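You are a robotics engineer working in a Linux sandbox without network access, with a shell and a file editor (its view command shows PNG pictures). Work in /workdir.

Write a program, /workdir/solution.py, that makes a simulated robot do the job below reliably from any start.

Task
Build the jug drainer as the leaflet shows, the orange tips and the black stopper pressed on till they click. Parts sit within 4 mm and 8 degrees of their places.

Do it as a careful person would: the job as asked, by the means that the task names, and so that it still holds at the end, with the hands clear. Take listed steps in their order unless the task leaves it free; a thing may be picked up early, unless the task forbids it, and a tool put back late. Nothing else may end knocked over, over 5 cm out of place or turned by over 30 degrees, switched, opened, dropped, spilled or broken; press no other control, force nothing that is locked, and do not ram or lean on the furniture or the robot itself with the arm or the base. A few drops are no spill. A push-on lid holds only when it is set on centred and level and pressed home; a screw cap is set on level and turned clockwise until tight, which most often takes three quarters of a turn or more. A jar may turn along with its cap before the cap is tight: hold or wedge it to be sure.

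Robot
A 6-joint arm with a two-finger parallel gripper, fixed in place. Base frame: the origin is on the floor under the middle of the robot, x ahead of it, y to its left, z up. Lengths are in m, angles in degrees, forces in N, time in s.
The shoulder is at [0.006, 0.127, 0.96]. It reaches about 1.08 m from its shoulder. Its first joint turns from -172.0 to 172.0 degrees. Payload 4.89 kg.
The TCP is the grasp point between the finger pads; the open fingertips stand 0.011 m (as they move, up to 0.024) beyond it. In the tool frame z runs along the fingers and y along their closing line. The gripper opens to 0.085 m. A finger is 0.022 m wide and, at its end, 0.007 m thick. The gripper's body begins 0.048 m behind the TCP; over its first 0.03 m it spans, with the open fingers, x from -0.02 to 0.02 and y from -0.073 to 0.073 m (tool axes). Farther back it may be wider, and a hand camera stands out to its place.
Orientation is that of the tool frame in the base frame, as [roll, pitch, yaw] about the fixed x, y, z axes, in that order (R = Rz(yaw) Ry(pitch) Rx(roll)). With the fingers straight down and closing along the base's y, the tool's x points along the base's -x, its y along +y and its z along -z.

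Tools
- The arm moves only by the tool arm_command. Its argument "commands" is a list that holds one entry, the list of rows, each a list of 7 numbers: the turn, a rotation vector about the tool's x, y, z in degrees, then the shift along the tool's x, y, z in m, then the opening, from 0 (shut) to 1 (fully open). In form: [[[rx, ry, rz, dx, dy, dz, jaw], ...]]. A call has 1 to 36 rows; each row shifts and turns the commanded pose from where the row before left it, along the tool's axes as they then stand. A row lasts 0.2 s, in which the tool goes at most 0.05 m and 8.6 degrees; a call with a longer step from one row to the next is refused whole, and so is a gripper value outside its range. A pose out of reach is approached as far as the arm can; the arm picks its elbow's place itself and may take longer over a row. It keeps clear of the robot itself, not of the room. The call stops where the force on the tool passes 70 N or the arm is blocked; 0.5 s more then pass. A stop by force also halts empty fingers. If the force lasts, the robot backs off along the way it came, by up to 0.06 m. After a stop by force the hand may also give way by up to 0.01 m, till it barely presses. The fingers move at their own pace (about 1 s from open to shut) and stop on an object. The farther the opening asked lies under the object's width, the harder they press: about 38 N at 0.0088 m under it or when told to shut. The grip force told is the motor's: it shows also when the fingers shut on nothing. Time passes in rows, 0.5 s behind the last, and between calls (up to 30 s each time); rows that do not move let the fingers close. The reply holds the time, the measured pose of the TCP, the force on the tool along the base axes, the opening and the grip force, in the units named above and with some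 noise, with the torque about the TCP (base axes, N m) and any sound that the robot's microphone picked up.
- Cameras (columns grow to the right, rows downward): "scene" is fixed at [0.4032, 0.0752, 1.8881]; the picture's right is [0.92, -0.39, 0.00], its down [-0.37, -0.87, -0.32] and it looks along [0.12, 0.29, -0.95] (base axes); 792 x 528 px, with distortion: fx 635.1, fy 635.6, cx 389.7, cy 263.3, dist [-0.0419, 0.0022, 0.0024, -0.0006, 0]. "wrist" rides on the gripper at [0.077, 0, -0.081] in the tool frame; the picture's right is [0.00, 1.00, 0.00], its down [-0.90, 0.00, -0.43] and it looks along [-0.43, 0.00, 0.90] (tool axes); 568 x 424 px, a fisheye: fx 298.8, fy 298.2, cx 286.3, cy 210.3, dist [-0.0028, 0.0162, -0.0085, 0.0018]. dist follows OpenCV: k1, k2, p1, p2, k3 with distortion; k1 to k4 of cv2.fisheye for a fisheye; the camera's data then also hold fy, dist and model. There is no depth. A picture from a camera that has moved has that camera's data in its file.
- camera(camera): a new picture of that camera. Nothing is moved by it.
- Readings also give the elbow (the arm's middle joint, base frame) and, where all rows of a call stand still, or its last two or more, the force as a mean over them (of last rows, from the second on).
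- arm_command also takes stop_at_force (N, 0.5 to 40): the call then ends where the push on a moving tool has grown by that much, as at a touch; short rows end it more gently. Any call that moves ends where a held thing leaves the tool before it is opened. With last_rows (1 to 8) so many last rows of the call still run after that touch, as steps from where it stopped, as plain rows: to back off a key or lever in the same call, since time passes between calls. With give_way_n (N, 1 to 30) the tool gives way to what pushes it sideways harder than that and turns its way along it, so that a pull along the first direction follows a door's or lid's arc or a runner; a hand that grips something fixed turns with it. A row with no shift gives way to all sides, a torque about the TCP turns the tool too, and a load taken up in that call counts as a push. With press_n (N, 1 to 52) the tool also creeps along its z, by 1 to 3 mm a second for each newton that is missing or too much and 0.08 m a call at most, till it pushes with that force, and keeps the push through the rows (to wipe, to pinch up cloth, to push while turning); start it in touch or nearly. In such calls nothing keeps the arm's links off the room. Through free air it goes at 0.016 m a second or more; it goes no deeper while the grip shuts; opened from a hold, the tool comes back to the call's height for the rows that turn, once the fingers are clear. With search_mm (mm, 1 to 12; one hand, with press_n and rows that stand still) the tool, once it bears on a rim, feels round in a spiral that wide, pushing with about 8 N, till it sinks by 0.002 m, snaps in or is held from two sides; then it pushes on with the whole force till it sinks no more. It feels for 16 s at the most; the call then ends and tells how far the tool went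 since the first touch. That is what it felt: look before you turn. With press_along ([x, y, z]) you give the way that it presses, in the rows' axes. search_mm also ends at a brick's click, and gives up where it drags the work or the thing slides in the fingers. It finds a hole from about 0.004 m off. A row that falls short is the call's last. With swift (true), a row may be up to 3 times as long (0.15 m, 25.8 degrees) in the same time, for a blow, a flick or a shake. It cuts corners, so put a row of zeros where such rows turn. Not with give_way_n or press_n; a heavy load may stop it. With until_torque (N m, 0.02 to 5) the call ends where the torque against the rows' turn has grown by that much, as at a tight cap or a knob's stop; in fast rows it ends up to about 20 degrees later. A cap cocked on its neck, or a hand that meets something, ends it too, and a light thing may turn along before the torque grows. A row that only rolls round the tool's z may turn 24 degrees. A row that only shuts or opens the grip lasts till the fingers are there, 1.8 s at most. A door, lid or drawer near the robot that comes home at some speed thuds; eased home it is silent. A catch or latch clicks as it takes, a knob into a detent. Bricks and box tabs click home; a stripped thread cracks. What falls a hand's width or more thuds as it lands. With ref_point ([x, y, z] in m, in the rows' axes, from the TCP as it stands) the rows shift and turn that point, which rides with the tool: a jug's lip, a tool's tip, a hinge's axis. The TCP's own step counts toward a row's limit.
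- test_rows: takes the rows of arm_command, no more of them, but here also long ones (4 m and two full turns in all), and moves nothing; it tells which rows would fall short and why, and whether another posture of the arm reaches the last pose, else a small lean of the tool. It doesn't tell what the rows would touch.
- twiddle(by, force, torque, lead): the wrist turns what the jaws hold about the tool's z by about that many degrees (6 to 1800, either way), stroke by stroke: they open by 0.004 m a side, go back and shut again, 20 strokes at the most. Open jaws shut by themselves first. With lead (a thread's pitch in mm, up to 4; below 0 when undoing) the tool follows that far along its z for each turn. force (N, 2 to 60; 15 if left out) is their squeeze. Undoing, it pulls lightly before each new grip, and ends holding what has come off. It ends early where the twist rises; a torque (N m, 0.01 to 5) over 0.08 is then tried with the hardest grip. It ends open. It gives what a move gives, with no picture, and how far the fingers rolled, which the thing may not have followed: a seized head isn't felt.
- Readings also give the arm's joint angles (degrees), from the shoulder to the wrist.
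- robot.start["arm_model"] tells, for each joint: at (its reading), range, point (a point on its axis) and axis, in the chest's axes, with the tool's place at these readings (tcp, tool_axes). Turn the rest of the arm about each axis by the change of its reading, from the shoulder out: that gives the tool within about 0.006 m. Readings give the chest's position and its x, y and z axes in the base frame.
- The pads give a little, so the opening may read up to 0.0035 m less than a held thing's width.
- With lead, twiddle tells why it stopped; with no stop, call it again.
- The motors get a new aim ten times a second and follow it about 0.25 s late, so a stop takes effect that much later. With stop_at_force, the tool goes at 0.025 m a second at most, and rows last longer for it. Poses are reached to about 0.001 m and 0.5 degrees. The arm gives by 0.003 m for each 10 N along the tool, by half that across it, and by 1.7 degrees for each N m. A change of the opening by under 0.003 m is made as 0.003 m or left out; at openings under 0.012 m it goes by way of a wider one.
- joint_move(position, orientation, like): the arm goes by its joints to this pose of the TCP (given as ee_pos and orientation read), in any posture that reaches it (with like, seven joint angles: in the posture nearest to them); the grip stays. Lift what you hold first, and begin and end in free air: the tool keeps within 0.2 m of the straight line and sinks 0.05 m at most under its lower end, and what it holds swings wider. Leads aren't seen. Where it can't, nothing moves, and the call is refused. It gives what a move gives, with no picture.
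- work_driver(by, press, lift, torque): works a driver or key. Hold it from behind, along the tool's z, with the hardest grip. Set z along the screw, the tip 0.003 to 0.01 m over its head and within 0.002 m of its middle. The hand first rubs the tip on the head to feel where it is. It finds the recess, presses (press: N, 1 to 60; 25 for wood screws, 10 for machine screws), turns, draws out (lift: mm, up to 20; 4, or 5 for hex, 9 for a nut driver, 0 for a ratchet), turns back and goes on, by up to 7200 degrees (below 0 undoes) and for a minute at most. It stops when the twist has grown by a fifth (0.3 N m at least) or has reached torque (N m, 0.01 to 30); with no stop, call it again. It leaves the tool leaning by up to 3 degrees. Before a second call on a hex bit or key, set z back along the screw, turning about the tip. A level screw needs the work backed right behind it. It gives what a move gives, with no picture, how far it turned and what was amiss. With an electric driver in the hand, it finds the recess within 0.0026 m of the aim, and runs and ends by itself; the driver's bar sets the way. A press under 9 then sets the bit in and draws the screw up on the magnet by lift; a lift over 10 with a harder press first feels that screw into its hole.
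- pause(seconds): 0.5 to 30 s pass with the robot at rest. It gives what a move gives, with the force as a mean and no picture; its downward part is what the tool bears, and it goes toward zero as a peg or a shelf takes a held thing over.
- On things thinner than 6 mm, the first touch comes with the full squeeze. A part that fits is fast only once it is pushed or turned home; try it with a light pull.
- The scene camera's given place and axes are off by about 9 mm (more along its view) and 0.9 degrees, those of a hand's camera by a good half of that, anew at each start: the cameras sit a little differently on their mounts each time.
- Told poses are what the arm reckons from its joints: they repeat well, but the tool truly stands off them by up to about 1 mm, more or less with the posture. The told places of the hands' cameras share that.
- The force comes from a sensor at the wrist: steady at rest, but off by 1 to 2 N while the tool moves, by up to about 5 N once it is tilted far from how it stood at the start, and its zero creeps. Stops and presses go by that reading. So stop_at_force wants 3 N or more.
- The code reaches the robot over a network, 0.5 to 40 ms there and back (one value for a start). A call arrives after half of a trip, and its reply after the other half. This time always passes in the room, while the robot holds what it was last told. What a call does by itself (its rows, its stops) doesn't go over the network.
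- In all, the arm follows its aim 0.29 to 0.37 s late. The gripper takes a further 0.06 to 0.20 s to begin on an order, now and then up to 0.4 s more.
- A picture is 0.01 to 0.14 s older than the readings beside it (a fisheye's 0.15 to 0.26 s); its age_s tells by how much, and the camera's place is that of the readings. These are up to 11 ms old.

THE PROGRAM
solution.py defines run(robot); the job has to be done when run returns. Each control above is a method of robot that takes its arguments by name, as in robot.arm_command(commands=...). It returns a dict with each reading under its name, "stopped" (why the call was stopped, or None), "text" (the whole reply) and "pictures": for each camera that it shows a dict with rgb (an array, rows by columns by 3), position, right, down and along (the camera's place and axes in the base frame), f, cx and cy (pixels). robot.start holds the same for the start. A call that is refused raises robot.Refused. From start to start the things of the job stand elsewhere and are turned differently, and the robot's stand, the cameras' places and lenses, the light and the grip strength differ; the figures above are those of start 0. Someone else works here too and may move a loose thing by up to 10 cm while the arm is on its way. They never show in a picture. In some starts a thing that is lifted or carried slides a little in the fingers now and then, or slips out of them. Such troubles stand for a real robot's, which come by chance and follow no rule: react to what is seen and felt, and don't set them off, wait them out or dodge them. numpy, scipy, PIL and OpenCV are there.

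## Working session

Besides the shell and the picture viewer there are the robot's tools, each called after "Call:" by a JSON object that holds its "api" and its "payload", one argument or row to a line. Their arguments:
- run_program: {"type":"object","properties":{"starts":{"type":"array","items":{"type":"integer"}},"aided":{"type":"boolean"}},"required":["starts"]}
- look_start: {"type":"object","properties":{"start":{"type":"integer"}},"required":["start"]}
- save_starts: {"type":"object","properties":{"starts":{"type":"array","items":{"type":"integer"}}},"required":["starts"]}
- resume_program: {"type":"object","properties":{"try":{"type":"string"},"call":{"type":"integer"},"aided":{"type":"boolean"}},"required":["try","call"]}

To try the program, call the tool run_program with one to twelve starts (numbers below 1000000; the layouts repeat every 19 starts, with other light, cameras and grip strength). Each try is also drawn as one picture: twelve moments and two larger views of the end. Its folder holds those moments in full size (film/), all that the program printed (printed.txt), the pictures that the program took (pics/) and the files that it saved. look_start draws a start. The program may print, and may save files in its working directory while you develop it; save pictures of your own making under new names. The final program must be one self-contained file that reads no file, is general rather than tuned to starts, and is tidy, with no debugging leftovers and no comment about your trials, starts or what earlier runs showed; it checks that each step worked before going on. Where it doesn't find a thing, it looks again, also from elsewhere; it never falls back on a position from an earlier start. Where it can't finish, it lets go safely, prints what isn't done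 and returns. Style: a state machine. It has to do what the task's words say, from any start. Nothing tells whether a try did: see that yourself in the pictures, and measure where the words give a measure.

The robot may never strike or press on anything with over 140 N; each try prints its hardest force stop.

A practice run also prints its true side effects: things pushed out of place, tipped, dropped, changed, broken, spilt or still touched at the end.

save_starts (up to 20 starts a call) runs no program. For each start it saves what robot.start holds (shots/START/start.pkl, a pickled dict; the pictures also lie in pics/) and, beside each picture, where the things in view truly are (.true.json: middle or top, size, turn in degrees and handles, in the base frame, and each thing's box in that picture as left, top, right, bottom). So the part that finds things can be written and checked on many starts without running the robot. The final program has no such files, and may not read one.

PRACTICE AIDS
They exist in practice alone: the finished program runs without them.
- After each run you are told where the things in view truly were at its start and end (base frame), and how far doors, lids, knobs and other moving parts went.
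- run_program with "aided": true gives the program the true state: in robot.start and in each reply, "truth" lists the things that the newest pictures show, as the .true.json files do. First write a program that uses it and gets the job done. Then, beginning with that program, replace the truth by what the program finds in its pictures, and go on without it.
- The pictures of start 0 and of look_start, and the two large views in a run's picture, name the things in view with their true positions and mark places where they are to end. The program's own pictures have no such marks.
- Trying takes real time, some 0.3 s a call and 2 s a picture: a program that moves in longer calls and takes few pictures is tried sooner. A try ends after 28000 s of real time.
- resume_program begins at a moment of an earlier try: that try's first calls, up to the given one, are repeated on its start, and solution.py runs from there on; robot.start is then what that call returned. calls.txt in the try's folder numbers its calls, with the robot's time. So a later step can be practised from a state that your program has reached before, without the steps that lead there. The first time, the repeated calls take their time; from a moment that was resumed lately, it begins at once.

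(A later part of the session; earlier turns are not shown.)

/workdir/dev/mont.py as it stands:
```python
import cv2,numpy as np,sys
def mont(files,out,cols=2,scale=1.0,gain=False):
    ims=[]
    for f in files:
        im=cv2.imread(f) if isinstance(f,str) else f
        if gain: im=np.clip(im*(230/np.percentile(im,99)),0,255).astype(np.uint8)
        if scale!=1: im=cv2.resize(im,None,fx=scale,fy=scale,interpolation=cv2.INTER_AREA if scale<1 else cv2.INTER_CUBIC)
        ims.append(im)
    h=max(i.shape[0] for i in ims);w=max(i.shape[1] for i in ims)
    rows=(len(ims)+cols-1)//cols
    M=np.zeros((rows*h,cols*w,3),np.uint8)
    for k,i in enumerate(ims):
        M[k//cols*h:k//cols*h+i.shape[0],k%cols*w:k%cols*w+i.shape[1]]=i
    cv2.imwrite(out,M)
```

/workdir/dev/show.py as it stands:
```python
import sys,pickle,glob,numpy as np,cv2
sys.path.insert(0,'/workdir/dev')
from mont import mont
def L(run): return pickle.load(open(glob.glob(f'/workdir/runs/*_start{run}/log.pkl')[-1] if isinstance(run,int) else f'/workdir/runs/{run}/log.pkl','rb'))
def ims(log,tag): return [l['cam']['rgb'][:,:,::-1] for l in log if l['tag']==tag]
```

```bash
cd /workdir; cat src/e_hand.py; cat src/b_parts.py
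```

```text
# ---------------------------------------------------------------- the hand

class Slipped(Exception):
    """The held part has left the fingers."""


class Blocked(Exception):
    """The arm did not get where it was sent."""


class Hand:
    """The arm, its gripper and its camera. Rows count from the commanded pose, so that is kept in aim."""

    def __init__(self, robot):
        self.robot = robot
        self.mount = np.eye(4)
        self.white = None
        self.opening = FULL_OPENING
        self.held_width = None
        self.clicked = False
        self.read(robot.start)
        self.aim = self.pose
        self.bracket = inverse(self.pose) @ told_pose(robot.start["pictures"]["wrist"])

    def read(self, reply):
        axes = Rotation.from_euler("xyz", reply["orientation"], degrees=True).as_matrix()
        self.pose = frame(1000 * np.array(reply["ee_pos"]), axes)
        self.gap = 1000 * reply["finger_gap"]
        self.force = np.array(reply["ft_force"])
        self.stopped = reply.get("stopped")
        self.clicked |= any(sound in str(reply.get("heard")) for sound in ("snap", "click"))

    @property
    def across(self):
        """The level direction square to the closing line, in which a held part can swing."""
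        return unit(np.cross(self.pose[:3, 1], Z))

    def send(self, steps, **options):
        rows = [[*map(float, step), self.opening / FULL_OPENING] for step in steps]
        self.read(self.robot.arm_command(commands=[rows], **options))
        if self.stopped:
            self.aim = self.pose
        self.check_load()

    def check_load(self):
        if self.held_width and ("left the tool" in str(self.stopped) or self.gap < self.held_width - 2.5):
            self.held_width = None
            raise Slipped

    def move(self, goal, pace=40.0, touch=None):
        """Goes straight to a pose, by at most pace in a row. With touch, a force in N, it stops at a
        push of that size, and tells whether it did."""
        shares = np.linspace(0, 1, 41)
        way = sweep(self.aim, goal, shares)
        turns = distance([rotation_vector(a, b) for a, b in zip(way, way[1:])], 0)
        shifts = distance(origin(way[1:]), origin(way[:-1]))
        effort = np.r_[0, np.cumsum(np.maximum(shifts / pace, turns / 7.5) + 1e-6)]
        times = np.linspace(0, 1, int(effort[-1] * (1 if touch else 1.5)) + 2)
        if not touch:
            times = np.r_[times ** 2 * (3 - 2 * times), 1]
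        way = sweep(self.aim, goal, np.interp(times * effort[-1], effort, shares))
        steps = [np.r_[rotation_vector(a, b), origin(inverse(a) @ b) / 1000] for a, b in zip(way, way[1:])]
        for first in range(0, len(steps), 36):
            self.send(steps[first:first + 36], **({"stop_at_force": touch} if touch else {}))
            if self.stopped and touch:
                return True
            if self.stopped:
                raise Blocked
        error = np.r_[origin(inverse(goal) @ self.pose), rotation_vector(goal, self.pose)]
        if distance(error[:3], 0) > 6 or distance(error[3:], 0) > 3:
            self.aim = self.pose
            raise Blocked
        settled = distance(origin(goal), origin(way[0])) < 45
        self.aim = goal @ nudge(error * (1 if distance(error[:3], 0) > 2.5 else 0.3 * settled))
        return False

    def rise(self, height, pace=25.0):
        self.move(shift(height * Z) @ self.aim, pace)

    def travel(self, goal, terrain, load=None, margin=35):
        """Goes up, across and down again, so that hand and load pass over everything by the margin."""
        way = sweep(self.aim, goal, np.linspace(0, 1, 60))
        needed = origin(way)[:, 2] + margin - terrain.headroom(way, max(self.gap, self.opening), load)
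        ends = origin(way)[[0, -1], 2]
        if np.all(needed <= origin(way)[:, 2] + 5):
            self.move(goal)
            return
        halves = np.maximum([needed[:31].max(), needed[30:].max()], ends.min())
        if abs(halves[0] - halves[1]) < 70:
            halves[:] = halves.max()
        for station, half in ((0, 0), (30, 0), (30, 1), (-1, 1)) if np.ptp(halves) else ((0, 0), (-1, 1)):
            pose = shift(max(halves[half] - origin(way[station])[2], 0) * Z) @ way[station]
            if abs(pose - self.aim).max() > 0.05:
                self.move(pose, 40 if load is None else 30)
        cramped = load is not None or needed[-1] > ends[1] + margin - 10
        if halves[1] > ends[1] + 0.05 and self.move(goal, 22, touch=12 if cramped else None):
            raise Blocked

    def open(self, opening):
        self.held_width = None
        if abs(min(opening, FULL_OPENING) - self.opening) > 0.1:
            self.opening = min(opening, FULL_OPENING)
            self.send(np.zeros((2, 6)))

    def take(self, width):
        """Shuts the fingers, and tells whether a thing of about this width is between them."""
        self.open(0)
        if max(width - 5, width / 2) < self.gap < width + 3:
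            self.held_width = self.gap
        self.clicked = False
        return self.held_width is not None

    def press(self, force, **options):
        down = [float(share) for share in -self.aim[2, :3]]
        self.send(np.zeros((10, 6)), press_n=force, press_along=down, **options)
        self.send([np.r_[0, 0, 0, -np.array(down) * 0.0004 * max(self.force[2], 0)], np.zeros(6)])
        self.aim = self.pose

    def look(self, camera="wrist"):
        shot = self.robot.camera(camera=camera)["pictures"][camera]
        if camera != "wrist":
            return Picture(shot, np.eye(4))
        self.pose = told_pose(shot) @ inverse(self.bracket)
        return Picture(shot, self.mount, self.white, self.pose, self.gap)


# ---------------------------------------------------------------- the kit

BOARD, WOOD, ORANGE, WHITE, BLACK, GREEN, RIM, SHINY, STEEL, HOLED = range(10)


def ring(radius, z, x=0.0, y=0.0, count=24):
    angles = np.arange(count) * 2 * np.pi / count
    return np.c_[x + radius * np.cos(angles), y + radius * np.sin(angles), np.full(count, z)]


def lathe(*profile):
    """The corners of a round body, from (radius, height) pairs."""
    return np.vstack([ring(radius, z) for radius, z in profile])


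def rod(start, end, radius):
    axis = unit(np.subtract(end, start))
    rim = ring(radius, 0, count=12) @ np.array([X, np.cross(axis, X), axis])
    return np.vstack([rim + start, rim + end])


def slab(half_x, half_y, heights, bevel=0.0, x=0.0, y=0.0):
    """The corners of a box with bevelled upright edges; with one height, of a flat polygon."""
    corners = [grid([-a, a], [-b, b], heights) for a, b in ((half_x - bevel, half_y), (half_x, half_y - bevel))]
    return np.vstack(corners) + (x, y, 0)


@dataclass
class Piece:
    """A convex piece of a part, or a flat mark on it that shows from one side only."""
    corners: np.ndarray
    material: int
    facing: np.ndarray = None
    hollow: bool = False

    def material_from(self, eye):
        """The holes in a piece show only from above; otherwise it is bare steel."""
        return STEEL if self.material == HOLED and unit(eye)[2] < 0.7 else self.material


@dataclass
class Hold:
    """A way to grip a part: the pads close along an axis on a line of contact."""
    axis: np.ndarray
    width: float
    line: tuple
    aims: tuple
    slant: float = 0
    cost: float = 0


@dataclass
class Telltale:
    """Spots on one face that tell a pose from its twin of the same outline: the light ones
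    outshine the dark ones by more than the margin only in the true pose."""
    twin: np.ndarray
    facing: np.ndarray
    light: np.ndarray
    dark: np.ndarray
    margin: float


@dataclass(eq=False)
class Kind:
    """A kind of part. Its origin is the middle of its foot, and its z points up when it is built in."""
    name: str
    pieces: list
    seats: list = ()                  # its places in the base's frame, in the order in which they are filled
    entry: float = 0                  # how far over its seat it begins to engage
    let_go: float = 0                 # how far over its seat the fingers let go of it
    clicks: bool = False              # it has to be pressed on
    holds: list = ()                  # grips by which it can be built in
    makeshifts: list = ()             # grips that serve only to move it
    wobbles: bool = False             # it can roll and twist between the pads
    rests: list = ()                  # tilts at which it rests on level ground
    topples_upright: tuple = ()       # tilts from which it comes to stand when it is let go
    jig: list = ()                    # the stand that it is laid out in
    spins: int = 24                   # in how many turns about its z it looks the same
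    reversible: bool = False          # it is the same upside down
    fits_upside_down: bool = False    # it goes into its seat the wrong way up, too
    telltales: list = ()
    holes: tuple = None               # the number, radius and height of its ring of holes
    checked_above: float = -np.inf    # the height from which it shows when it is built in
    hidden_below: float = -np.inf     # the height from which its outline counts
    least_score: float = 0.45         # how well a picture has to match it

    @cached_property
    def corners(self):
        return np.vstack([piece.corners for piece in self.pieces])

    @cached_property
    def middle(self):
        return (self.corners.min(0) + self.corners.max(0)) / 2

    @cached_property
    def radius(self):
        return distance(self.corners, self.middle).max()

    @property
    def round(self):
        return self.spins > 2

    @property
    def leanings(self):
        """The tilts and rolls at which it may come to rest on or against something."""
        tilts = range(0, 91 if self.reversible else 181, 15 if self.radius > 30 else 30)
        return [*product(tilts, [0]), *product([] if self.round else [75, 90, 105], range(30, 180, 30))]

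    @cached_property
    def flip(self):
        return shift(self.middle) @ turn(Y, 180) @ shift(-self.middle)

    @cached_property
    def crown(self):
        """The upper part of it, by which it is checked once it is built in."""
        return replace(self, hidden_below=self.checked_above)

    @cached_property
    def hallmark(self):
        """Its first piece alone, which is the hardest to mistake."""
        return replace(self, pieces=self.pieces[:1]) if self.wobbles else self

    @cached_property
    def inverted(self):
        solid = [piece for piece in self.pieces if piece.facing is None]
        return replace(self, pieces=[replace(piece, corners=apply(self.flip, piece.corners)) for piece in solid])

    @cached_property
    def surface(self):
        return self.templates[::29, :, :3].reshape(-1, 3)

    def outline(self, eye, count):
        """Points along the edges that show from the eye, their outward normals and their materials."""
        ahead = unit(self.middle - eye)
        across = unit(np.cross(ahead, X if abs(ahead[0]) < 0.8 else Y))
        plane = np.c_[across, np.cross(ahead, across)]
        loops = []
        for number, piece in enumerate(self.pieces):
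            rays = piece.corners - eye
            if piece.facing is None or unit(rays.mean(0)) @ piece.facing < -0.3:
                flat = rays @ plane / np.maximum(rays @ ahead, 1)[:, None]
                hull = cv2.convexHull(1000 * flat.astype(np.float32), returnPoints=False).ravel()
                starts, ends = rays[hull], rays[np.roll(hull, -1)]
                normals = unit(np.cross(ends, starts))
                loops.append((number, starts, ends, normals, distance(flat[hull], flat[np.roll(hull, -1)])))
        spacing = sum(loop[-1].sum() for loop in loops) / count
        found = []
        for number, starts, ends, normals, lengths in loops:
            piece = self.pieces[number]
            along = np.interp(np.arange(spacing / 2, lengths.sum(), spacing),
                              np.r_[0, lengths.cumsum()], np.arange(len(lengths) + 1))
            edge = np.minimum(along.astype(int), len(lengths) - 1)
            rays = starts[edge] + (along - edge)[:, None] * (ends - starts)[edge]
            shown = rays[:, 2] + eye[2] > self.hidden_below
            for other, _, _, walls, _ in loops:
                if other != number and piece.facing is None and self.pieces[other].facing is None:
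                    shown &= (rays @ walls.T).max(1) > 0.5
            outward = normals[edge] * (-1 if piece.hollow else 1)
            found.append(np.c_[rays + eye, outward, np.full(len(rays), piece.material_from(eye))][shown])
        found = np.vstack(found)
        return found[:, :3], found[:, 3:6], found[:, 6].astype(int)

    @cached_property
    def templates(self):
        """Outlines with equally many points, from every 15 degrees of latitude and longitude.
        Short edges get more than their share of the points, so that the ends of a long part count."""
        table = []
        for down, around in np.radians(grid(np.arange(7.5, 180, 15), np.arange(-172.5, 180, 15))):
            eye = 300 * np.array([np.sin(down) * np.cos(around), np.sin(down) * np.sin(around), np.cos(down)])
            points, normals, materials = self.outline(self.middle + eye * max(1, self.radius / 100), 240)
            shares = np.cumsum((np.maximum(normals @ normals.T, 0) ** 8).sum(1) ** -0.5)
            chosen = np.searchsorted(shares, (np.arange(40) + 0.5) / 40 * shares[-1])
            table.append(np.c_[points, normals, materials][chosen])
        return np.array(table, np.float32)


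def upright_line(low, high):
    return (0, 0, low), (0, 0, high)


def radial_line(inner, outer, z):
    return (inner, 0, z), (outer, 0, z)


def socket_marks(x, y, z, inner, outer):
    return [Piece(ring(outer, z, x, y), RIM, Z), Piece(ring(inner, z, x, y), RIM, Z, hollow=True)]


BOARD_HEIGHT = 9
FLOOR = 20
POST_SOCKETS = [(118, 45), (0, 45), (-118, 45)]
HOOP_SOCKETS = [(-155, -54), (-118, -54), (-81, -54)]
WELL, FRAME, PEG = (-12, -54), (76, -54), (148, -54)

TRAY = Kind("base", [Piece(slab(180, 100, [0, 24], 3), GREEN)], spins=2)
BASE = Kind("base", [
    *[mark for x, y in POST_SOCKETS for mark in socket_marks(x, y, 43.2, 8.1, 13.8)],
    *[mark for x, y in HOOP_SOCKETS for leg in (-26, 26) for mark in socket_marks(x, y + leg, 34.6, 3.2, 7.3)],
    *socket_marks(*WELL, 26.7, 24.5, 28.7),
    Piece(slab(30.7, 30.7, [33.2], 2, *FRAME), RIM, Z),
    Piece(slab(26.4, 26.4, [33.2], 1, *FRAME), RIM, Z, hollow=True),
    Piece(lathe((4.1, FLOOR), (4.1, 30)) + (*PEG, 0), GREEN)], spins=1)

POST = Kind(
    "post", [Piece(lathe((8, 0), (8, 140)), WOOD), Piece(lathe((5, 140), (5, 150)), WOOD)],
    seats=[(x, y, FLOOR) for x, y in POST_SOCKETS], entry=24, checked_above=90, least_score=0.52,
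    jig=[lathe((14.5, 0), (14.5, 25))], fits_upside_down=True,
    holds=[Hold(Y, 16, upright_line(0, 140), (0.8, 0.65), slant=25)],
    makeshifts=[Hold(Y, 16, upright_line(0, 140), (0.5, 0.35, 0.2, 0.07, 0.93))], rests=(0, 77, 90, 103))
COLLAR = Kind(
    "collar", [Piece(lathe((26, 0), (26, 10)), WHITE),
               Piece(ring(9.5, 10), WHITE, Z, hollow=True), Piece(ring(9.5, 0), WHITE, -Z, hollow=True)],
    seats=[(x, y, 44) for x, y in POST_SOCKETS], entry=126, let_go=68, reversible=True, least_score=0.55,
    holds=[Hold(Y, 52, upright_line(0, 10), (0.5,))],
    makeshifts=[Hold(Z, 10, radial_line(10, 26, 5), (0.5,))], rests=(0, 90))
TIP = Kind(
    "orange tip", [Piece(lathe((12, 0), (12, 14), (11.1, 17.1), (8.5, 19.7), (4.6, 21.4), (0.5, 22)), ORANGE)],
    seats=[(x, y, FLOOR + 140) for x, y in POST_SOCKETS], entry=10, clicks=True,
    holds=[Hold(Y, 24, upright_line(0, 14), (0.5,))], makeshifts=[Hold(Z, 22, radial_line(-4, 4, 11), (0.5,), cost=2)],
    rests=(0, 90, 180), topples_upright=(15, 30))
HOOP = Kind(
    "hoop", [Piece(rod((0, -16, 85), (0, 16, 85), 6), WHITE),
             *[Piece(rod((0, side * y0, z0), (0, side * y1, z1), 3), SHINY) for side in (-1, 1)
               for y0, z0, y1, z1 in ((26, 0, 26, 76), (26, 76, 23.4, 82.4), (23.4, 82.4, 16, 85))]],
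    seats=[(x, y, FLOOR) for x, y in HOOP_SOCKETS], entry=15, checked_above=18, spins=2, least_score=0.6,
    jig=[lathe((7.5, 0), (7.5, 15)) + side * 26 * Y for side in (-1, 1)], wobbles=True,
    holds=[Hold(Y, 58, upright_line(0, 71), (1, 0.88, 0.75)),
           Hold(X, 12, ((0, -16, 85), (0, 16, 85)), (0.5,), cost=1)],
    makeshifts=[Hold(Z, 12, ((0, -16, 85), (0, 16, 85)), (0.5, 0.25, 0.75)),
                Hold(Y, 6, ((0, 26, 0), (0, 26, 71)), (0.75, 0.9, 0.6, 0.45, 0.3, 0.15))], rests=(0, 88))
STOPPER = Kind(
    "stopper", [Piece(lathe((12, 0), (12, 17), (10, 19)), BLACK)],
    seats=[(*PEG, FLOOR)], entry=10, clicks=True, least_score=0.65,
    telltales=[Telltale(shift(19 * Z) @ turn(Y, 180), -Z, ring(7.5, 0), ring(2, 0), 0.08)],
    holds=[Hold(Y, 24, upright_line(0, 17), (0.6,))], makeshifts=[Hold(Z, 19, radial_line(-9, 9, 9.5), (0.5,))],
    rests=(0, 90, 180), topples_upright=(15, 30))
DISC = Kind(
    "drain disc", [Piece(lathe((24, 0), (24, 4)), HOLED), Piece(lathe((5.5, 4), (5.5, 26)), STEEL),
                   Piece(ring(5.5, 26), STEEL, Z)],
    seats=[(*WELL, FLOOR)], entry=8, holes=(16, 17.7, 4),
    holds=[Hold(Y, 11, upright_line(5, 26), (0.6,)), Hold(Y, 48, upright_line(0, 4), (0.5,), cost=1)],
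    makeshifts=[Hold(Z, 4, radial_line(10, 24, 2), (0.6,))], rests=(0, 132), topples_upright=(15, 30))
HOLDER = Kind(
    "spoon holder", [Piece(slab(26, 26, [0, 70], 2), WHITE), Piece(slab(26, 26, [70], 2), WHITE, Z),
                     Piece(slab(23.4, 23.4, [70], 1), WHITE, Z, hollow=True)],
    seats=[(*FRAME, FLOOR)], entry=13.5, checked_above=15, spins=2, fits_upside_down=True, least_score=0.5,
    telltales=[Telltale(shift(70 * Z) @ turn(Y, 180), Z, slab(24.7, 24.7, [70], 15), slab(17, 17, [70], 9), 0.15),
               Telltale(turn(Z, 90), Z, grid([-3.6, 3.6], [-21.5, -20.5, 20.5, 21.5], [68.5]),
                        grid([-7, 0, 7], [-21.5, -20.5, 20.5, 21.5], [68.5]), 0.1)],
    holds=[Hold(axis, 52, upright_line(0, 70), (0.8, 0.65)) for axis in (X, Y)],
    makeshifts=[*[Hold(axis, 52, upright_line(0, 70), (0.5, 0.3, 0.12, 0.9)) for axis in (X, Y)],
                Hold(Z, 70, radial_line(-26, 26, 35), (0.5, 0.15, 0.85))],
    rests=(0, 90, 180), topples_upright=(12,))
DIVIDER = Kind(
    "divider", [Piece(slab(2, 22.5, [0, 90]), ORANGE)],
    seats=[(*FRAME, FLOOR + 4)], entry=66, checked_above=70, spins=2, reversible=True, least_score=0.38,
    jig=[slab(8, 28, [0, 12])],
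    holds=[Hold(Y, 45, ((1.5, 0, 0), (1.5, 0, 90)), (0.9, 0.8)), Hold(X, 4, upright_line(0, 90), (0.9,), cost=1)],
    makeshifts=[Hold(Y, 45, ((1.5, 0, 0), (1.5, 0, 90)), (0.5, 0.65, 0.8, 0.95))], rests=(0, 90))

LEAFLET_ORDER = [POST, COLLAR, TIP, HOOP, STOPPER, DISC, HOLDER, DIVIDER]
```

```bash
cd /workdir; sed -n 286,320p src/f_job.py; cat src/d_plan.py
```

```text
        for seat in seats:
            found = Part(kind)
            self.sits(found, seat, pictures)
            if found.pose is not None and self.credit(part, 1, found.pose) > 0.6:
                part.pose = found.pose
                return self.choose
        self.discount_known(pictures)
        spots = self.spots_near(place, 170)
        spots = np.vstack([spots, spots[spots[:, 2] > origin(self.kit)[2] + 15] + 13 * Z,
                           *(origin(self.seat_pose(kind, seat)) + block((-6, -6, 0), (6, 6, 68), 4) for seat in seats)])
        sightings = search(kind, pictures, spots, kind.rests)
        part.pose = self.best_sighting(part, sightings, pictures, 1.15)
        if part.pose is None:
            for tilt, roll in kind.leanings:
                sightings += search(kind, pictures, spots, [tilt], roll=roll)
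            part.pose = self.best_sighting(part, sightings, pictures)
        return self.survey if part.pose is None else self.choose

    def free_places(self, terrain):
        """Level poses, turned all ways, at a point on the bare table beside the kit with room round it."""
        points = apply(self.kit, grid(np.arange(480, 700, 10), [-40, -20, 0], [1]))
        around = points[:, None] + lathe((0, 0), (40, 0), (70, 0), (100, 0))
        crowding = (terrain.above(terrain.heights, around) < 0).sum(1)
        place = points[(crowding + distance(points, origin(self.kit)) / 100).argmin()]
        return shift(place) @ turn(Z, np.arange(0, 360, 30))

    def make_plan(self, part, terrain, shunned, tight=False):
        """A plan that builds the part in, or that stands it upright in the open."""
        kind, plans = self.kind, []
        if kind.jig or part.tilt < 45:
            ends = alike(kind, shift(kind.let_go * Z) @ self.seat_pose(kind, self.seat))
            plans.append(plan_move(kind, part.pose, ends, 0, terrain, shunned, final=True, tight=tight))
        if not kind.jig and not (part.tilt < 45 and plans[0] and plans[0].cost < 3):
            places = self.free_places(terrain)
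            ends = np.concatenate([places @ attitudes(kind, tilt, np.inf)[0] for tilt in (0, *kind.topples_upright)])
# ---------------------------------------------------------------- room to move

SHOULDER = np.array([60.0, 0, 960])
CAMERA = np.array([77.0, 0, -81])
FULL_OPENING = 85
SPARE_OPENING = 13
LEAST_SPARE_OPENING = 7


def posture(poses):
    """The arm's three wrist points, the way its last joint counts from, and that joint's angle."""
    along = poses[..., :3, 2]
    wrist = origin(poses) - 242 * along
    radial = (wrist - SHOULDER) * (1, 1, 0)
    sine = np.minimum(134 / distance(radial, 0), 1)[..., None]
    sideways = sine * unit(radial) + np.sqrt(1 - sine ** 2) * np.cross(Z, unit(radial))
    back = unit(np.cross(sideways, along))
    points = np.stack([wrist, wrist + 100 * back, wrist + 100 * back - 134 * sideways], -2)
    roll = np.arctan2(np.sum(np.cross(along, back) * poses[..., :3, 0], -1), np.sum(back * poses[..., :3, 0], -1))
    return points, back, np.degrees(roll)


def strain(poses, rise):
    """How awkward these tool poses are for the arm, which must also be able to rise from them."""
    points, _, roll = posture(poses)
    offset = points[..., 2, :] - SHOULDER
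    stretch = np.maximum(distance(offset, 0), distance(offset + rise * Z, 0))
    lean = angle_between(poses[..., :3, 2], -Z)
    fold = distance(offset, 0)
    possible = (stretch < 808) & (fold > 240) & (distance(offset[..., :2], 0) > 150) & (abs(roll) < 160) & (lean < 64)
    strains = (lean / 50) ** 2 + (roll / 180) ** 2 / 2 + ramp(stretch, 770, 808) + ramp(fold, 280, 240)
    return np.where(possible, strains, np.inf)


def sweep(start, goal, shares):
    """Tool poses on the straight way between two, along which the last joint stays in its range."""
    poses = start + shares[:, None, None] * (goal - start)
    along = poses[:, :3, 2] = unit(poses[:, :3, 2])
    back = posture(poses)[1]
    roll = np.radians(np.interp(shares, [0, 1], [posture(start)[2], posture(goal)[2]]))[:, None]
    poses[:, :3, 0] = back * np.cos(roll) + np.cross(along, back) * np.sin(roll)
    poses[:, :3, 1] = np.cross(along, poses[:, :3, 0])
    return poses


def block(low, high, spacing):
    return grid(*[np.linspace(a, b, int(np.ceil((b - a) / spacing)) + 1) for a, b in zip(low, high)])


def finger_points(narrow, wide):
    """The room that the fingers' ends sweep between two openings."""
    tip = fingertip(narrow)
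    one = np.vstack([block((-11, narrow / 2, tip - 14), (11, wide / 2 + 7, tip), 7),
                     block((-11, narrow / 2, tip - 38), (11, wide / 2 + 13, tip - 22), 9)])
    return np.vstack([one, one * (1, -1, 1)])


def body_points(wide):
    """The room that the rest of the hand and its camera take."""
    link = block((-16, wide / 2 + 4, -38), (16, wide / 2 + 26, -26), 12)
    palm = block((-20, -70, -72), (20, 70, -50), 14), block((-20, -60, -90), (20, 60, -86), 14)
    barrel = lathe((24, -84), (39, -94), (39, -122), (39, -150), (20, -180), (42, -180), (42, -215))
    box = block((-58, -24, -130), (-42, 24, -83), 16)
    camera = block((66, -16, -108), (98, 16, -78), 16), block((45, 0, -125), (85, 0, -110), 15)
    return np.vstack([link, link * (1, -1, 1), *palm, barrel, box, *camera])


def wrist_points(poses):
    """The underside of the arm's wrist at each of the tool poses."""
    underside = lathe((20, -58), (55, -35))[::4]
    return (posture(poses)[0][:, :, None] + underside).reshape(len(poses), 3 * len(underside), 3)


class Terrain:
    """The heights of all that is known to stand on the table, on a grid along the base."""
    CELL = 2.0
    CORNER = np.array([-900.0, -400])
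    CLUTTER_BEGINS = 135
    CLUTTER_HEIGHT = 260

    def __init__(self, kit, boards, base, obstacles):
        self.kit = kit
        self.heights = np.zeros((400, 900), np.float32)
        for corners in boards:
            self.paint(corners)
        self.paint(apply(base, slab(174, 94, [FLOOR])))
        self.ground, self.firm = self.heights.copy(), cv2.erode(self.heights, np.ones((7, 7)))
        self.paint(apply(base, TRAY.corners))
        self.paint(apply(base, slab(172, 92, [FLOOR])), hollow=True)
        for piece in BASE.pieces:
            corners = piece.corners * (1, 1, 0) + FLOOR * Z if piece.hollow else piece.corners
            self.paint(apply(base, corners), piece.hollow)
        for corners in obstacles:
            self.paint(corners)
        self.snug, self.padded = (cv2.dilate(self.heights, cv2.getStructuringElement(cv2.MORPH_ELLIPSE, (size, size)))
                                  for size in (5, 11))
        behind = self.CORNER[1] + self.CELL * np.arange(400) - self.CLUTTER_BEGINS
        self.wary = np.maximum(self.padded, self.CLUTTER_HEIGHT * ramp(behind, 0, 50)[:, None])

    def paint(self, corners, hollow=False):
        local = apply(inverse(self.kit), corners)
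        cells = np.round((local[:, :2] - self.CORNER) / self.CELL).astype(np.int32)
        inside = cv2.fillConvexPoly(np.zeros(self.heights.shape, np.uint8), cv2.convexHull(cells), 1) > 0
        top = local[:, 2].max()
        self.heights[inside] = top if hollow else np.maximum(self.heights[inside], top)

    def above(self, layer, points):
        """How high the points are over one of the layers."""
        local = (points - origin(self.kit)).astype(np.float32) @ self.kit[:3, :3].astype(np.float32)
        column, row = (np.clip((local[..., axis] - self.CORNER[axis]) / self.CELL + 0.5, 0, size - 1).astype(np.int32)
                       for axis, size in enumerate(layer.shape[::-1]))
        return local[..., 2] - layer[row, column]

    def depth(self, points):
        """How deep the lowest of the points lies in the ground, whose edges are given some leeway."""
        return -self.above(self.firm, points).min()

    def spots(self, local):
        """The points on the ground at these places, which are given along and across the base."""
        points = apply(self.kit, np.c_[local, np.zeros(len(local))])
        return points - self.above(self.ground, points)[:, None] * Z

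    def headroom(self, poses, opening, load=None):
        """How far the hand, and a load given by points in the tool's frame, could sink on the way."""
        points = np.vstack([finger_points(opening, opening), body_points(opening)] + ([] if load is None else [load]))
        return self.above(self.wary, np.concatenate([apply(poses, points), wrist_points(poses)], -2)).min(-1)

    def cost(self, poses, width, wide):
        """How bad it is to shut or open the fingers between two openings at each of the poses."""
        shape, poses = poses.shape[:-2], poses.reshape(-1, 4, 4)
        cost = strain(poses, 100) + (angle_between(poses[:, :3, 1], Z) - 90) ** 2 / 400
        left = np.flatnonzero(cost < np.inf)
        fingers = apply(poses[left], finger_points(width, wide))
        room, near = (self.above(layer, fingers).min(-1, initial=99) for layer in (self.heights, self.snug))
        cost[left] += np.where(room < 0.7, np.inf, 0.1 * ramp(room, 2, 0.7) + 2 * ramp(near, 0.7, -3))
        left = np.flatnonzero(cost < np.inf)
        body = np.concatenate([apply(poses[left], body_points(wide)), wrist_points(poses[left])], -2)
        room, near, doubtful = (self.above(layer, body).min(-1) for layer in (self.snug, self.padded, self.wary))
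        cost[left] += np.where(room < 2, np.inf, ramp(near, 12, 2) + 3 * (near < 2) + np.maximum(-doubtful, 0) / 30)
        return cost.reshape(shape)


# ---------------------------------------------------------------- grips

@dataclass
class Plan:
    """How to take a part and where to put it: the tool's pose in the part's frame, and the part's poses."""
    cost: float
    grip: np.ndarray
    width: float
    opening: float
    start: np.ndarray
    end: np.ndarray
    final: bool
    slide: float = 0


def cheapest(plans):
    return min((plan for plan in plans if plan and plan.cost < np.inf), key=lambda plan: plan.cost, default=None)


def grips(kind, hold):
    """The tool poses in the part's frame that make this hold, and how poor a grip each one is."""
    start, end = np.array(hold.line, float)
    contact = np.linspace(start, end, int(distance(start, end)) * 2 + 1)
    aim, slant, depth = grid(hold.aims, np.arange(-180, 180, 7.5), np.arange(-10.5, 18.1, 1.5)).T
    tip = fingertip(hold.width)
    ahead = -X if hold.axis @ Z else -Z
    square = frame(0 * Z, np.c_[np.cross(hold.axis, ahead), hold.axis, ahead])
    poses = shift(start + aim[:, None] * (end - start)) @ square @ turn(Y, -slant) @ shift((depth - tip)[:, None] * Z)
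    x, _, z = np.moveaxis(apply(inverse(poses), contact), -1, 0)
    overlap = ((abs(x) < 11) & (z < tip) & (z > tip - 37)).sum(1) / 2
    x, y, z = np.moveaxis(apply(inverse(poses), kind.surface), -1, 0)
    beside = abs(y) - hold.width / 2
    in_the_way = (abs(x) < 12.5) & (z < tip + 1) & (beside > 1) & (beside < 25 + tip - z) | (abs(x) < 25) & (z < -32)
    cost = (hold.cost + 4 * ramp(overlap, min(22, distance(start, end)), 0) ** 2 + 0.04 * (18 - depth)
            + np.minimum(abs(slant - hold.slant), 90) / 60 + abs(aim - hold.aims[0]))
    usable = (overlap >= 2.5) & ~in_the_way.any(1)
    return poses[usable], cost[usable]


def alike(kind, pose):
    """All poses in which the part looks as in this one; a round one has a level y axis in the first."""
    if kind.round and angle_between(pose[:3, 2], Z) % 179 > 1:
        level = unit(np.cross(Z, pose[:3, 2]))
        pose = frame(origin(pose), np.c_[np.cross(level, pose[:3, 2]), level, pose[:3, 2]])
    poses = pose @ turn(Z, np.arange(kind.spins) * 360 / kind.spins)
    return np.concatenate([poses, poses @ kind.flip]) if kind.reversible else poses


def aversion(tools, shunned):
    """The extra cost of tool poses near those that have failed, the more so if they are turned alike."""
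    return sum(ramp(distance(origin(tools), origin(tool)), 30, 15)
               * (1 + 2 * (distance(tools[..., :3, :3], tool[:3, :3]).max(-1) < 0.3)) for tool in shunned)


def plan_move(kind, pose, ends, penalties, terrain, shunned, final=False, tight=False, askew=False):
    """The cheapest plan that takes the part from its pose to one of the ends, or None.
    In a tight spot the fingers may open less, and a makeshift hold will do for setting the part down.
    With askew the pads meet the part at an angle."""
    starts, plans = alike(kind, pose), []
    turning = (3 - np.einsum("aij,bij->ab", starts[:, :3, :3], ends[:, :3, :3])) / 12
    holds = [*kind.holds, *kind.makeshifts] if tight and not final else kind.holds
    for hold, spare in product(holds, [SPARE_OPENING, LEAST_SPARE_OPENING] if tight else [SPARE_OPENING]):
        opening = hold.width + spare
        poses, costs = grips(kind, hold)
        if askew:
            pads = shift((fingertip(hold.width) - 6) * Z)
            skews = pads @ turn([X, -X, Z, -Z], 16) @ inverse(pads)
            poses, costs = (poses[:, None] @ skews).reshape(-1, 4, 4), costs.repeat(len(skews))
        tools = starts @ poses[:, None]
        taking = terrain.cost(tools, hold.width, opening) + aversion(tools, shunned) + (SPARE_OPENING - spare) / 6
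        left = np.flatnonzero(taking.min(1) < np.inf)
        if len(left):
            putting = terrain.cost(ends @ poses[left, None], hold.width, opening) + penalties
            total = costs[left, None, None] + taking[left, :, None] + putting[:, None] + turning
            grip, start, end = least = np.unravel_index(total.argmin(), total.shape)
            plans.append(Plan(total[least], poses[left[grip]], hold.width, opening, starts[start], ends[end], final))
    return cheapest(plans)


def plan_shove(kind, pose, terrain, terrain_with_part, shunned):
    """A pose for the shut fingers beside the part, and a level way for them that shoves the part
    to where it has more room; or None."""
    body, middle = apply(pose, kind.surface), apply(pose, kind.middle)
    floor = max(body[:, 2].min(), middle[2] - terrain.above(terrain.ground, middle))
    heading, lean, setback, aside = grid(np.arange(0, 360, 15), np.arange(140, 221, 20), [17, 27], [0, -7, 7]).T
    turns = turn(Z, heading) @ turn(Y, lean)
    lowest = apply(turns, finger_points(0, 0))[..., 2].min(1)
    turns = shift(np.c_[-fingertip(0) * turns[:, :2, 2], floor + 2.5 - lowest]) @ turns
    options = []

    def snagged(points):
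        return (terrain.above(terrain.heights, points) < -2.5).mean()

    for ahead in (terrain.kit @ turn(Z, np.arange(0, 360, 15)))[:, :3, 0]:
        in_line = abs((body - middle) @ np.cross(Z, ahead)) < 12
        rear = middle * (1, 1, 0) + ((body - middle) @ ahead)[in_line].min(initial=0) * ahead
        tools = shift(rear - setback[:, None] * ahead + aside[:, None] * np.cross(Z, ahead)) @ turns
        cost = terrain_with_part.cost(tools, 0, 0) + aversion(tools, shunned)
        if cost.min() == np.inf:
            continue
        for length in range(10, 131, 10):
            before, after = (abs(apply(inverse(terrain.kit), middle + step * ahead)[1]) for step in (0, length))
            moved, ways = body + length * ahead, (length + setback - 9)[:, None] * ahead
            cost = np.maximum(cost, terrain.cost(shift(ways) @ tools, 0, 0))
            jam = max(snagged(moved) - snagged(body), 0)
            if jam > 0.01 and length > 20 or after > max(before, 100) or cost.min() == np.inf:
                break
            around = moved[::7, None] * (1, 1, 0) + lathe((12, floor + 3), (45, floor + 60))[::2]
            crowding = (terrain.above(terrain.heights, around) < 0).mean()
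            number = (cost + abs(aside) / 4).argmin()
            merit = -cost[number] - abs(aside[number]) / 4 - 40 * crowding - 60 * jam - length / 100 - 9 * (length < 20)
            options.append((merit, (tools[number], ways[number])))
    return best(options)[1]
```

```bash
cd /workdir; export OMP_NUM_THREADS=1 OPENBLAS_NUM_THREADS=1; python3 dev/v.py 027_start91 755 950 | cut -c1-220 | head -220
```

```text
divider 0: |LOCAT760 [374.6 75.3 11.4] tilt 84 ERR [0.4 0. 1.1]/ 94 |PICK766 F z 743.5 take False gap 0.0 z 744.4 [0.6 0. 3.1] c9.5T w 45 lean 39->45 gap 52.4 [20.1 0. 99.6]
divider 0: |INSPE775
divider 0: |LOCAT783 [371.2 78.5 10.2] tilt 88 ERR [0.8 0.7 0. ]/ 90 |PICK789 > 793 {12} F [-1.6, -1.5, 3.5] z 839.3 EXC Blocked err [693.9 335.9 839.3] hand.travel(shift(55 * Z) @ plan.start @ plan.grip, self.terrain(),
divider 0: |INSPE794
divider 0: |LOCAT803 [371.4 76.8 11. ] tilt 77 ERR [-0. 0.3 0.7]/ 101 |PICK809 take False gap 0.0 z 754.8 [1.4 -0.1 0.3] c7.9T w 45 lean 17->60 gap 58.1 [23. 0. 93.4]
divider 0: |INSPE817
divider 0: |LOCAT825 [370.4 77.9 10.5] tilt 77 ERR [-0.1 -0.2 1.2]/ 101 |PICK831 take False gap 0.0 z 742.2 [0.7 -1.3 8.2] c14.2F w 45 lean 6->6 gap 58.1 [21.6 0. 47.7]
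divider 0: |INSPE839
divider 0: |LOCAT847 [349.1 75.2 9. ] tilt 78 ERR [-0.1 0.5 -0.2]/ 100 |PICK853 F z 754.8 c6.6T w 45 lean 18->60 gap 58.1 [16.5 0. 89.7]
divider 0: |INSPE859
divider 0: |LOCAT867 [349.9 74.5 10.5] tilt 78 ERR [-0. 0.4 1.2]/ 100 |PICK873 F z 753.4 c7.4T w 45 lean 40->38 gap 58.1 [16.6 0. 91.7]
divider 0: |INSPE879
divider 0: |LOCAT887 [350. 74.4 10.4] tilt 78 ERR [0. 0.3 1.1]/ 100 |PICK893 F z 755.0 c9.2T w 45 lean 40->38 gap 58.1 [-15.4 0. 94.1]
divider 0: |INSPE899
divider 0: |LOCAT908 [349.9 74.7 9.9] tilt 78 ERR [0.1 0.6 0.7]/ 100 |PICK914 F z 754.7 c11.1T w 45 lean 18->60 gap 58.1 [-17.4 0. 91.9]
divider 0: |INSPE920
divider 0: |LOCAT929 [349.8 74.8 9.9] tilt 78 ERR [0.1 0.7 0.6]/ 100 |PICK935 F z 753.7 c12.5T w 45 lean 40->38 gap 58.1 [16.6 0. 91.7]
divider 0: |INSPE941 |SKIP949
divider 0: |INSPE949
```

```bash
cd /workdir; cat dev/tv.py; cat dev/t54.py; cat dev/y_dev.py
```

```text
import sys,pickle,glob,time
sys.path.insert(0,'/workdir/dev')
from mont import mont
from show import L
for f in sorted(glob.glob('/workdir/src/[a-x]_*.py')): exec(compile(open(f).read(),f,'exec'))
np.set_printoptions(precision=2,suppress=True,linewidth=200)
NAMES={'jug post':POST,'splash collar':COLLAR,'post tip':TIP,'lid hoop':HOOP,'drain stopper':STOPPER,'drain disc':DISC,'spoon holder':HOLDER,'holder divider':DIVIDER}
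RUNS=['009_start%d'%k for k in(3,4,5,7,8,10,11,12,13,14,15,19)]+['008_start%d'%k for k in(1,2,9,18)]+['007_start6']
def toolof(l): return frame(l['p']*1000,l['R'])
class Run:
    def __init__(s,name):
        s.log=L(name);s.name=name;B,yaw=s.log[0]['base'];s.base=shift(B*1000)@turn(Z,yaw);k=s.log[0]['cal']
        s.mount=shift(k[:3])@turn(-k[3:6])
        s.white=np.median([Picture(l['cam'],s.mount,None,toolof(l),l['gap']*1000).white for l in s.log[1:5]],0)
    def pic(s,l): return Picture(l['cam'],s.mount,s.white,toolof(l),l['gap']*1000)
    def tagged(s,t): return [l for l in s.log if l['tag']==t]
def truepose(t):
    k=NAMES[t['name']];return k,shift(np.array(t['centre'])*1000)@turn(Z,t['yaw'])@shift(-k.middle)
def draw(p,items,box=60,scale=3,at=None):
    im=np.clip(p.rgb[:,:,::-1]*215,0,255).astype(np.uint8);im[p.valid==0]=im[p.valid==0]//2+np.uint8([0,0,60])
    P=[p.project(apply(T,k.outline(origin(inverse(T)@p.camera),int(max(60,2*k.radius)))[0])) for k,T in items]
    o=np.zeros(2,int)
    if box:
        m=((P[0].min(0)+P[0].max(0))/2 if at is None else p.project(at)).astype(int);o=np.clip(m,box,np.array(im.shape[1::-1])-box)-box;im=im[o[1]:o[1]+2*box,o[0]:o[0]+2*box]
    im=cv2.resize(im,None,fx=scale,fy=scale,interpolation=cv2.INTER_CUBIC)
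    for px in P:
        for q in (px-o+.5)*scale-.5:
            if abs(q).max()<5000: cv2.circle(im,(int(q[0]*16),int(q[1]*16)),12,(255,0,255),-1,cv2.LINE_AA,4)
    return im
class Run2:
    def __init__(s,name):
        s.log=L(name);s.name=name;l=[l for l in s.log if l['tag']=='survey'][0];s.mount=l['mount'];s.white=l['white'];s.base=l['base']
        s.truth0={}
    def shot(s,l): c=dict(l['cam']);c['rgb']=cv2.imdecode(c['png'],1);return c
    def pic(s,l): return Picture(s.shot(l),s.mount,s.white,l['tool'],l['gap'])
    def tagged(s,t,kind=None): return [l for l in s.log if l['tag']==t and (kind is None or l['kind']==kind)]
    def builder(s):
        b=Builder.__new__(Builder);b.boards,b.jigs,b.parts,b.empty_places,b.shunned,b.misses=[],[],[],[],[],[];b.part=None;b.sources={};b.kind=None;b.adopt_base(s.base);return b
KINDS={k.name:k for k in LEAFLET_ORDER}
def at(r,tag,call): return [l for l in r.log if l['tag']==tag and l['call']>call]
_h=open('/workdir/dev/y_dev.py').read();exec(_h[_h.index('def _snap'):_h.index('def _wrap')])
def upgrade(b,d):
    d=dict(d);d['plan']=d['plan'] and {'opening':d['plan']['width']+13,**d['plan']};src=d.pop('sources',{});d.setdefault('blocks',0);d.setdefault('misses',[]);_restore(b,d)
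    J=[]
    for j in b.jigs:
        if len(j)==16 and abs(np.ptp(j[:,2])-15)<.1:
            m=j.mean(0);m[2]=j[:,2].min();v=np.linalg.svd((j-j.mean(0))[:,:2])[2][0];J+=[lathe((7.5,0),(7.5,15))+m+s*26*np.r_[v,0] for s in(-1,1)]
        else: J.append(j)
    b.jigs=J
    if b.part and (d['kind'],d['seat']) in src: b.part.source=src[d['kind'],d['seat']]
def state(r,name,call):
    l=[l for l in r.log if l['tag']=='state' and l['name']==name and l['call']>=call][0]
    b=Builder.__new__(Builder);b.hand=Hand.__new__(Hand);upgrade(b,l['snap']);b.first_pictures=r.first
    return b
Run2.first=cached_property(lambda s:[s.pic(l) for l in s.tagged('survey')[:10]]);Run2.first.__set_name__(Run2,'first')

import os
ALL=[os.path.basename(os.path.dirname(f)) for f in sorted(glob.glob('/workdir/runs/0[1-9]*/log.pkl')) if f.split('/')[3][:3]>='014' and os.path.getsize(f)>3e6]
_RE={}
for _f in glob.glob('/workdir/dev/recal*.pkl'): _RE.update(pickle.load(open(_f,'rb')))
_init=Run2.__init__
def _i(s,name,re=True):
    _init(s,name)
    if re and name in _RE:
        s.base,s.mount=_RE[name]
        s.white=np.mean([Picture(s.shot(l),s.mount,None,l['tool'],l['gap']).white for l in s.tagged('find_base')[-2:]],0)
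Run2.__init__=_i
def true_of(ls,k): 
    o={}
    for l in ls:
        for t in l['truth'] or []:
            if NAMES.get(t['name']) is k: o[tuple(t['centre'])]=t
    return list(o.values())
# show locate pictures with the pose that came out: RUN call...
exec(open('/workdir/dev/tv.py').read())
r=Run2(sys.argv[1]);S=[l for l in r.log if l['tag']=='state'];rows=[]
for c in sys.argv[2:]:
    s,n=[(s,n) for s,n in zip(S,S[1:]) if s['call']>=int(c) and s['name'] in('locate','seek','verify')][0]
    ls=[l for l in r.log if l['tag']==s['name'] and s['call']<l['call']<=n['call']][:3];d=n['snap'];part=d['parts'][d['part']];k=KINDS[part['kind']]
    T=part['pose'] if part['pose'] is not None else s['snap']['parts'][d['part']]['pose']
    ims=[draw(r.pic(l),[(k,T)],box=100,scale=2) for l in ls];ims+=[ims[0]*0]*(3-len(ims));cv2.putText(ims[0],'%d %s'%(s['call'],s['name']),(5,20),0,.7,(0,0,255),2);rows.append(np.hstack(ims))
cv2.imwrite('/workdir/view/a.png',np.vstack(rows))


# ======================= dev harness
import pickle as _pk, time as _tm, traceback as _tb
np.set_printoptions(precision=1,suppress=True,linewidth=200)
_LOG=[];_OUT=[];_B=[None];_ST=['']
def say(*a): _OUT.append(' '.join(str(x) for x in a))
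class _Proxy:
    def __init__(s,r): s.r=r;s.start=r.start;s.Refused=r.Refused;s.last=r.start;s.n=0
    def __getattr__(s,name):
        f=getattr(s.r,name)
        def g(**k):
            s.n+=1
            try: o=f(**k)
            except s.r.Refused as e: say('   REFUSED',e);raise
            if 'ee_pos' in o: s.last=o
            if name=='camera':
                b=_B[0];c=dict(o['pictures'][k['camera']]);c['png']=cv2.imencode('.png',c.pop('rgb'))[1]
                _LOG.append(dict(tag=_ST[0],call=s.n,cam=c,tool=b.hand.pose,gap=b.hand.gap,truth=o.get('truth'),mount=b.hand.mount,white=b.hand.white,base=b.base,kind=b.kind and b.kind.name,seat=b.seat,pose=b.part and b.part.pose,grip=b.plan and b.plan.grip,keys=list(o)))
            x={a:v for a,v in o.items() if a in('heard','stopped') and v or a.startswith('the tool')}
            if x or 'press_n' in k: say('   >',s.n,{a:v for a,v in k.items() if a!='commands'},str(x)[:230],o.get('ft_force'),'z %.1f'%(1000*o['ee_pos'][2]) if 'ee_pos' in o else '')
            return o
        return g
def _where(b,T,k):
    return '%s tilt %.0f'%(apply(inverse(b.kit)@T,k.middle),angle_between(T[:3,2],Z))
def _truth(b,kind,near):
    names={'post':'jug post','collar':'splash collar','orange tip':'post tip','hoop':'lid hoop','stopper':'drain stopper','divider':'holder divider'}
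    c=[t for l in [l for l in _LOG if l['tag']!='state'][-2:] for t in l['truth'] or [] if t['name']==names.get(kind.name,kind.name)]
    if not c: return ''
    t=min(c,key=lambda t:distance(np.array(t['centre'])*1000,near));return 'ERR %s true tilt %d'%(near-np.array(t['centre'])*1000,t['tilt'])
def _snap(b):
    import copy
    d={k:v for k,v in vars(b).items() if k not in('robot','hand','parts','part','kind','plan','_g','first_pictures')}
    d['parts']=[dict(vars(p),kind=p.kind.name) for p in b.parts];d['part']=b.parts.index(b.part) if b.part in b.parts else None
    d['kind']=b.kind and b.kind.name;d['plan']=b.plan and vars(b.plan);d['hand']={k:v for k,v in vars(b.hand).items() if k!='robot'}
    return copy.deepcopy(d)
def _restore(b,d):
    import copy
    d=copy.deepcopy(d);K={k.name:k for k in LEAFLET_ORDER};vars(b.hand).update(d.pop('hand'));vars(b).update(d)
    b.parts=[Part(**dict(p,kind=K[p['kind']])) for p in d['parts']];b.part=None if d['part'] is None else b.parts[d['part']]
    b.kind=K.get(d['kind']);b.plan=d['plan'] and Plan(**d['plan']);b._g=b.plan and b.plan.grip
def _wrap(name):
    f=getattr(Builder,name)
    def g(b):
        _ST[0]=name;r=b.robot;t=_tm.process_time();say('%s call %d t=%.0f %s %s'%(name.upper(),r.n,r.last['clock'],b.kind.name if b.kind else '',b.seat))
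        _LOG.append(dict(tag='state',name=name,call=r.n,snap=_snap(b),truth=None))
        try: nxt=f(b)
        except (Slipped,Blocked) as e: say('   EXC',type(e).__name__,'err',origin(b.hand.pose),_tb.extract_tb(e.__traceback__)[1].line[:70]);raise
        if name in('locate','verify','seek') and b.part and b.part.pose is not None: say('  ',_where(b,b.part.pose,b.kind),_truth(b,b.kind,b.part.middle),'seat',b.part.seat)
        if name=='calibrate': say('   mount',origin(b.hand.mount),rotation_vector(np.eye(4),b.hand.mount),'base',origin(b.base))
        if name=='survey':
            for p in [p for p in b.parts if b.kind in(None,p.kind) and p.seat is None]: say('    ',p.kind.name,p.pose is not None and _where(b,p.pose,p.kind))
        if name=='pick' and b.plan:
            p=b.plan;say('   plan cost %.1f final %s w %s lean %.0f->%.0f gap %.1f'%(p.cost,p.final,p.width,angle_between((p.start@p.grip)[:3,2],-Z),angle_between((p.end@p.grip)[:3,2],-Z),b.hand.gap),origin(p.grip));b._g=p.grip
        if name=='align': d=inverse(b._g)@b.plan.grip;say('   slip',origin(d),rotation_vector(np.eye(4),d),'goal z %.1f'%origin(b.plan.end@b.plan.grip)[2])
        if _tm.process_time()-t>3: say('   cpu %.0f'%(_tm.process_time()-t))
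        return _HOOK(b,name,nxt)
    setattr(Builder,name,g)
for _n in('shove find_base calibrate survey choose locate seek pick carry align insert press_home set_down verify recover back_off inspect give_up').split(): _wrap(_n)
_move=Hand.move
def _m(h,goal,pace=40.,touch=None):
    r=_move(h,goal,pace,touch);e=origin(h.pose)-origin(goal)
    if not r and distance(e,0)>1.3: say('   lag',e,pace)
    return r
Hand.move=_m
_take=Hand.take
def _t(h,w):
    z=origin(h.pose)[2];r=_take(h,w)
    if not r or abs(h.force[2])>2.5: say('   take',r,'gap %.1f'%h.gap,'z %.1f'%z,h.force)
    return r
Hand.take=_t
def _HOOK(b,name,nxt): return nxt
def run(robot):
    r=_Proxy(robot);b=_B[0]=Builder(r)
    try: b.run()
    except Exception: say(_tb.format_exc());print(_tb.format_exc()[-600:])
    finally:
        _pk.dump(_LOG,open('log.pkl','wb'));open('o.txt','w').write('\n'.join(_OUT))
```

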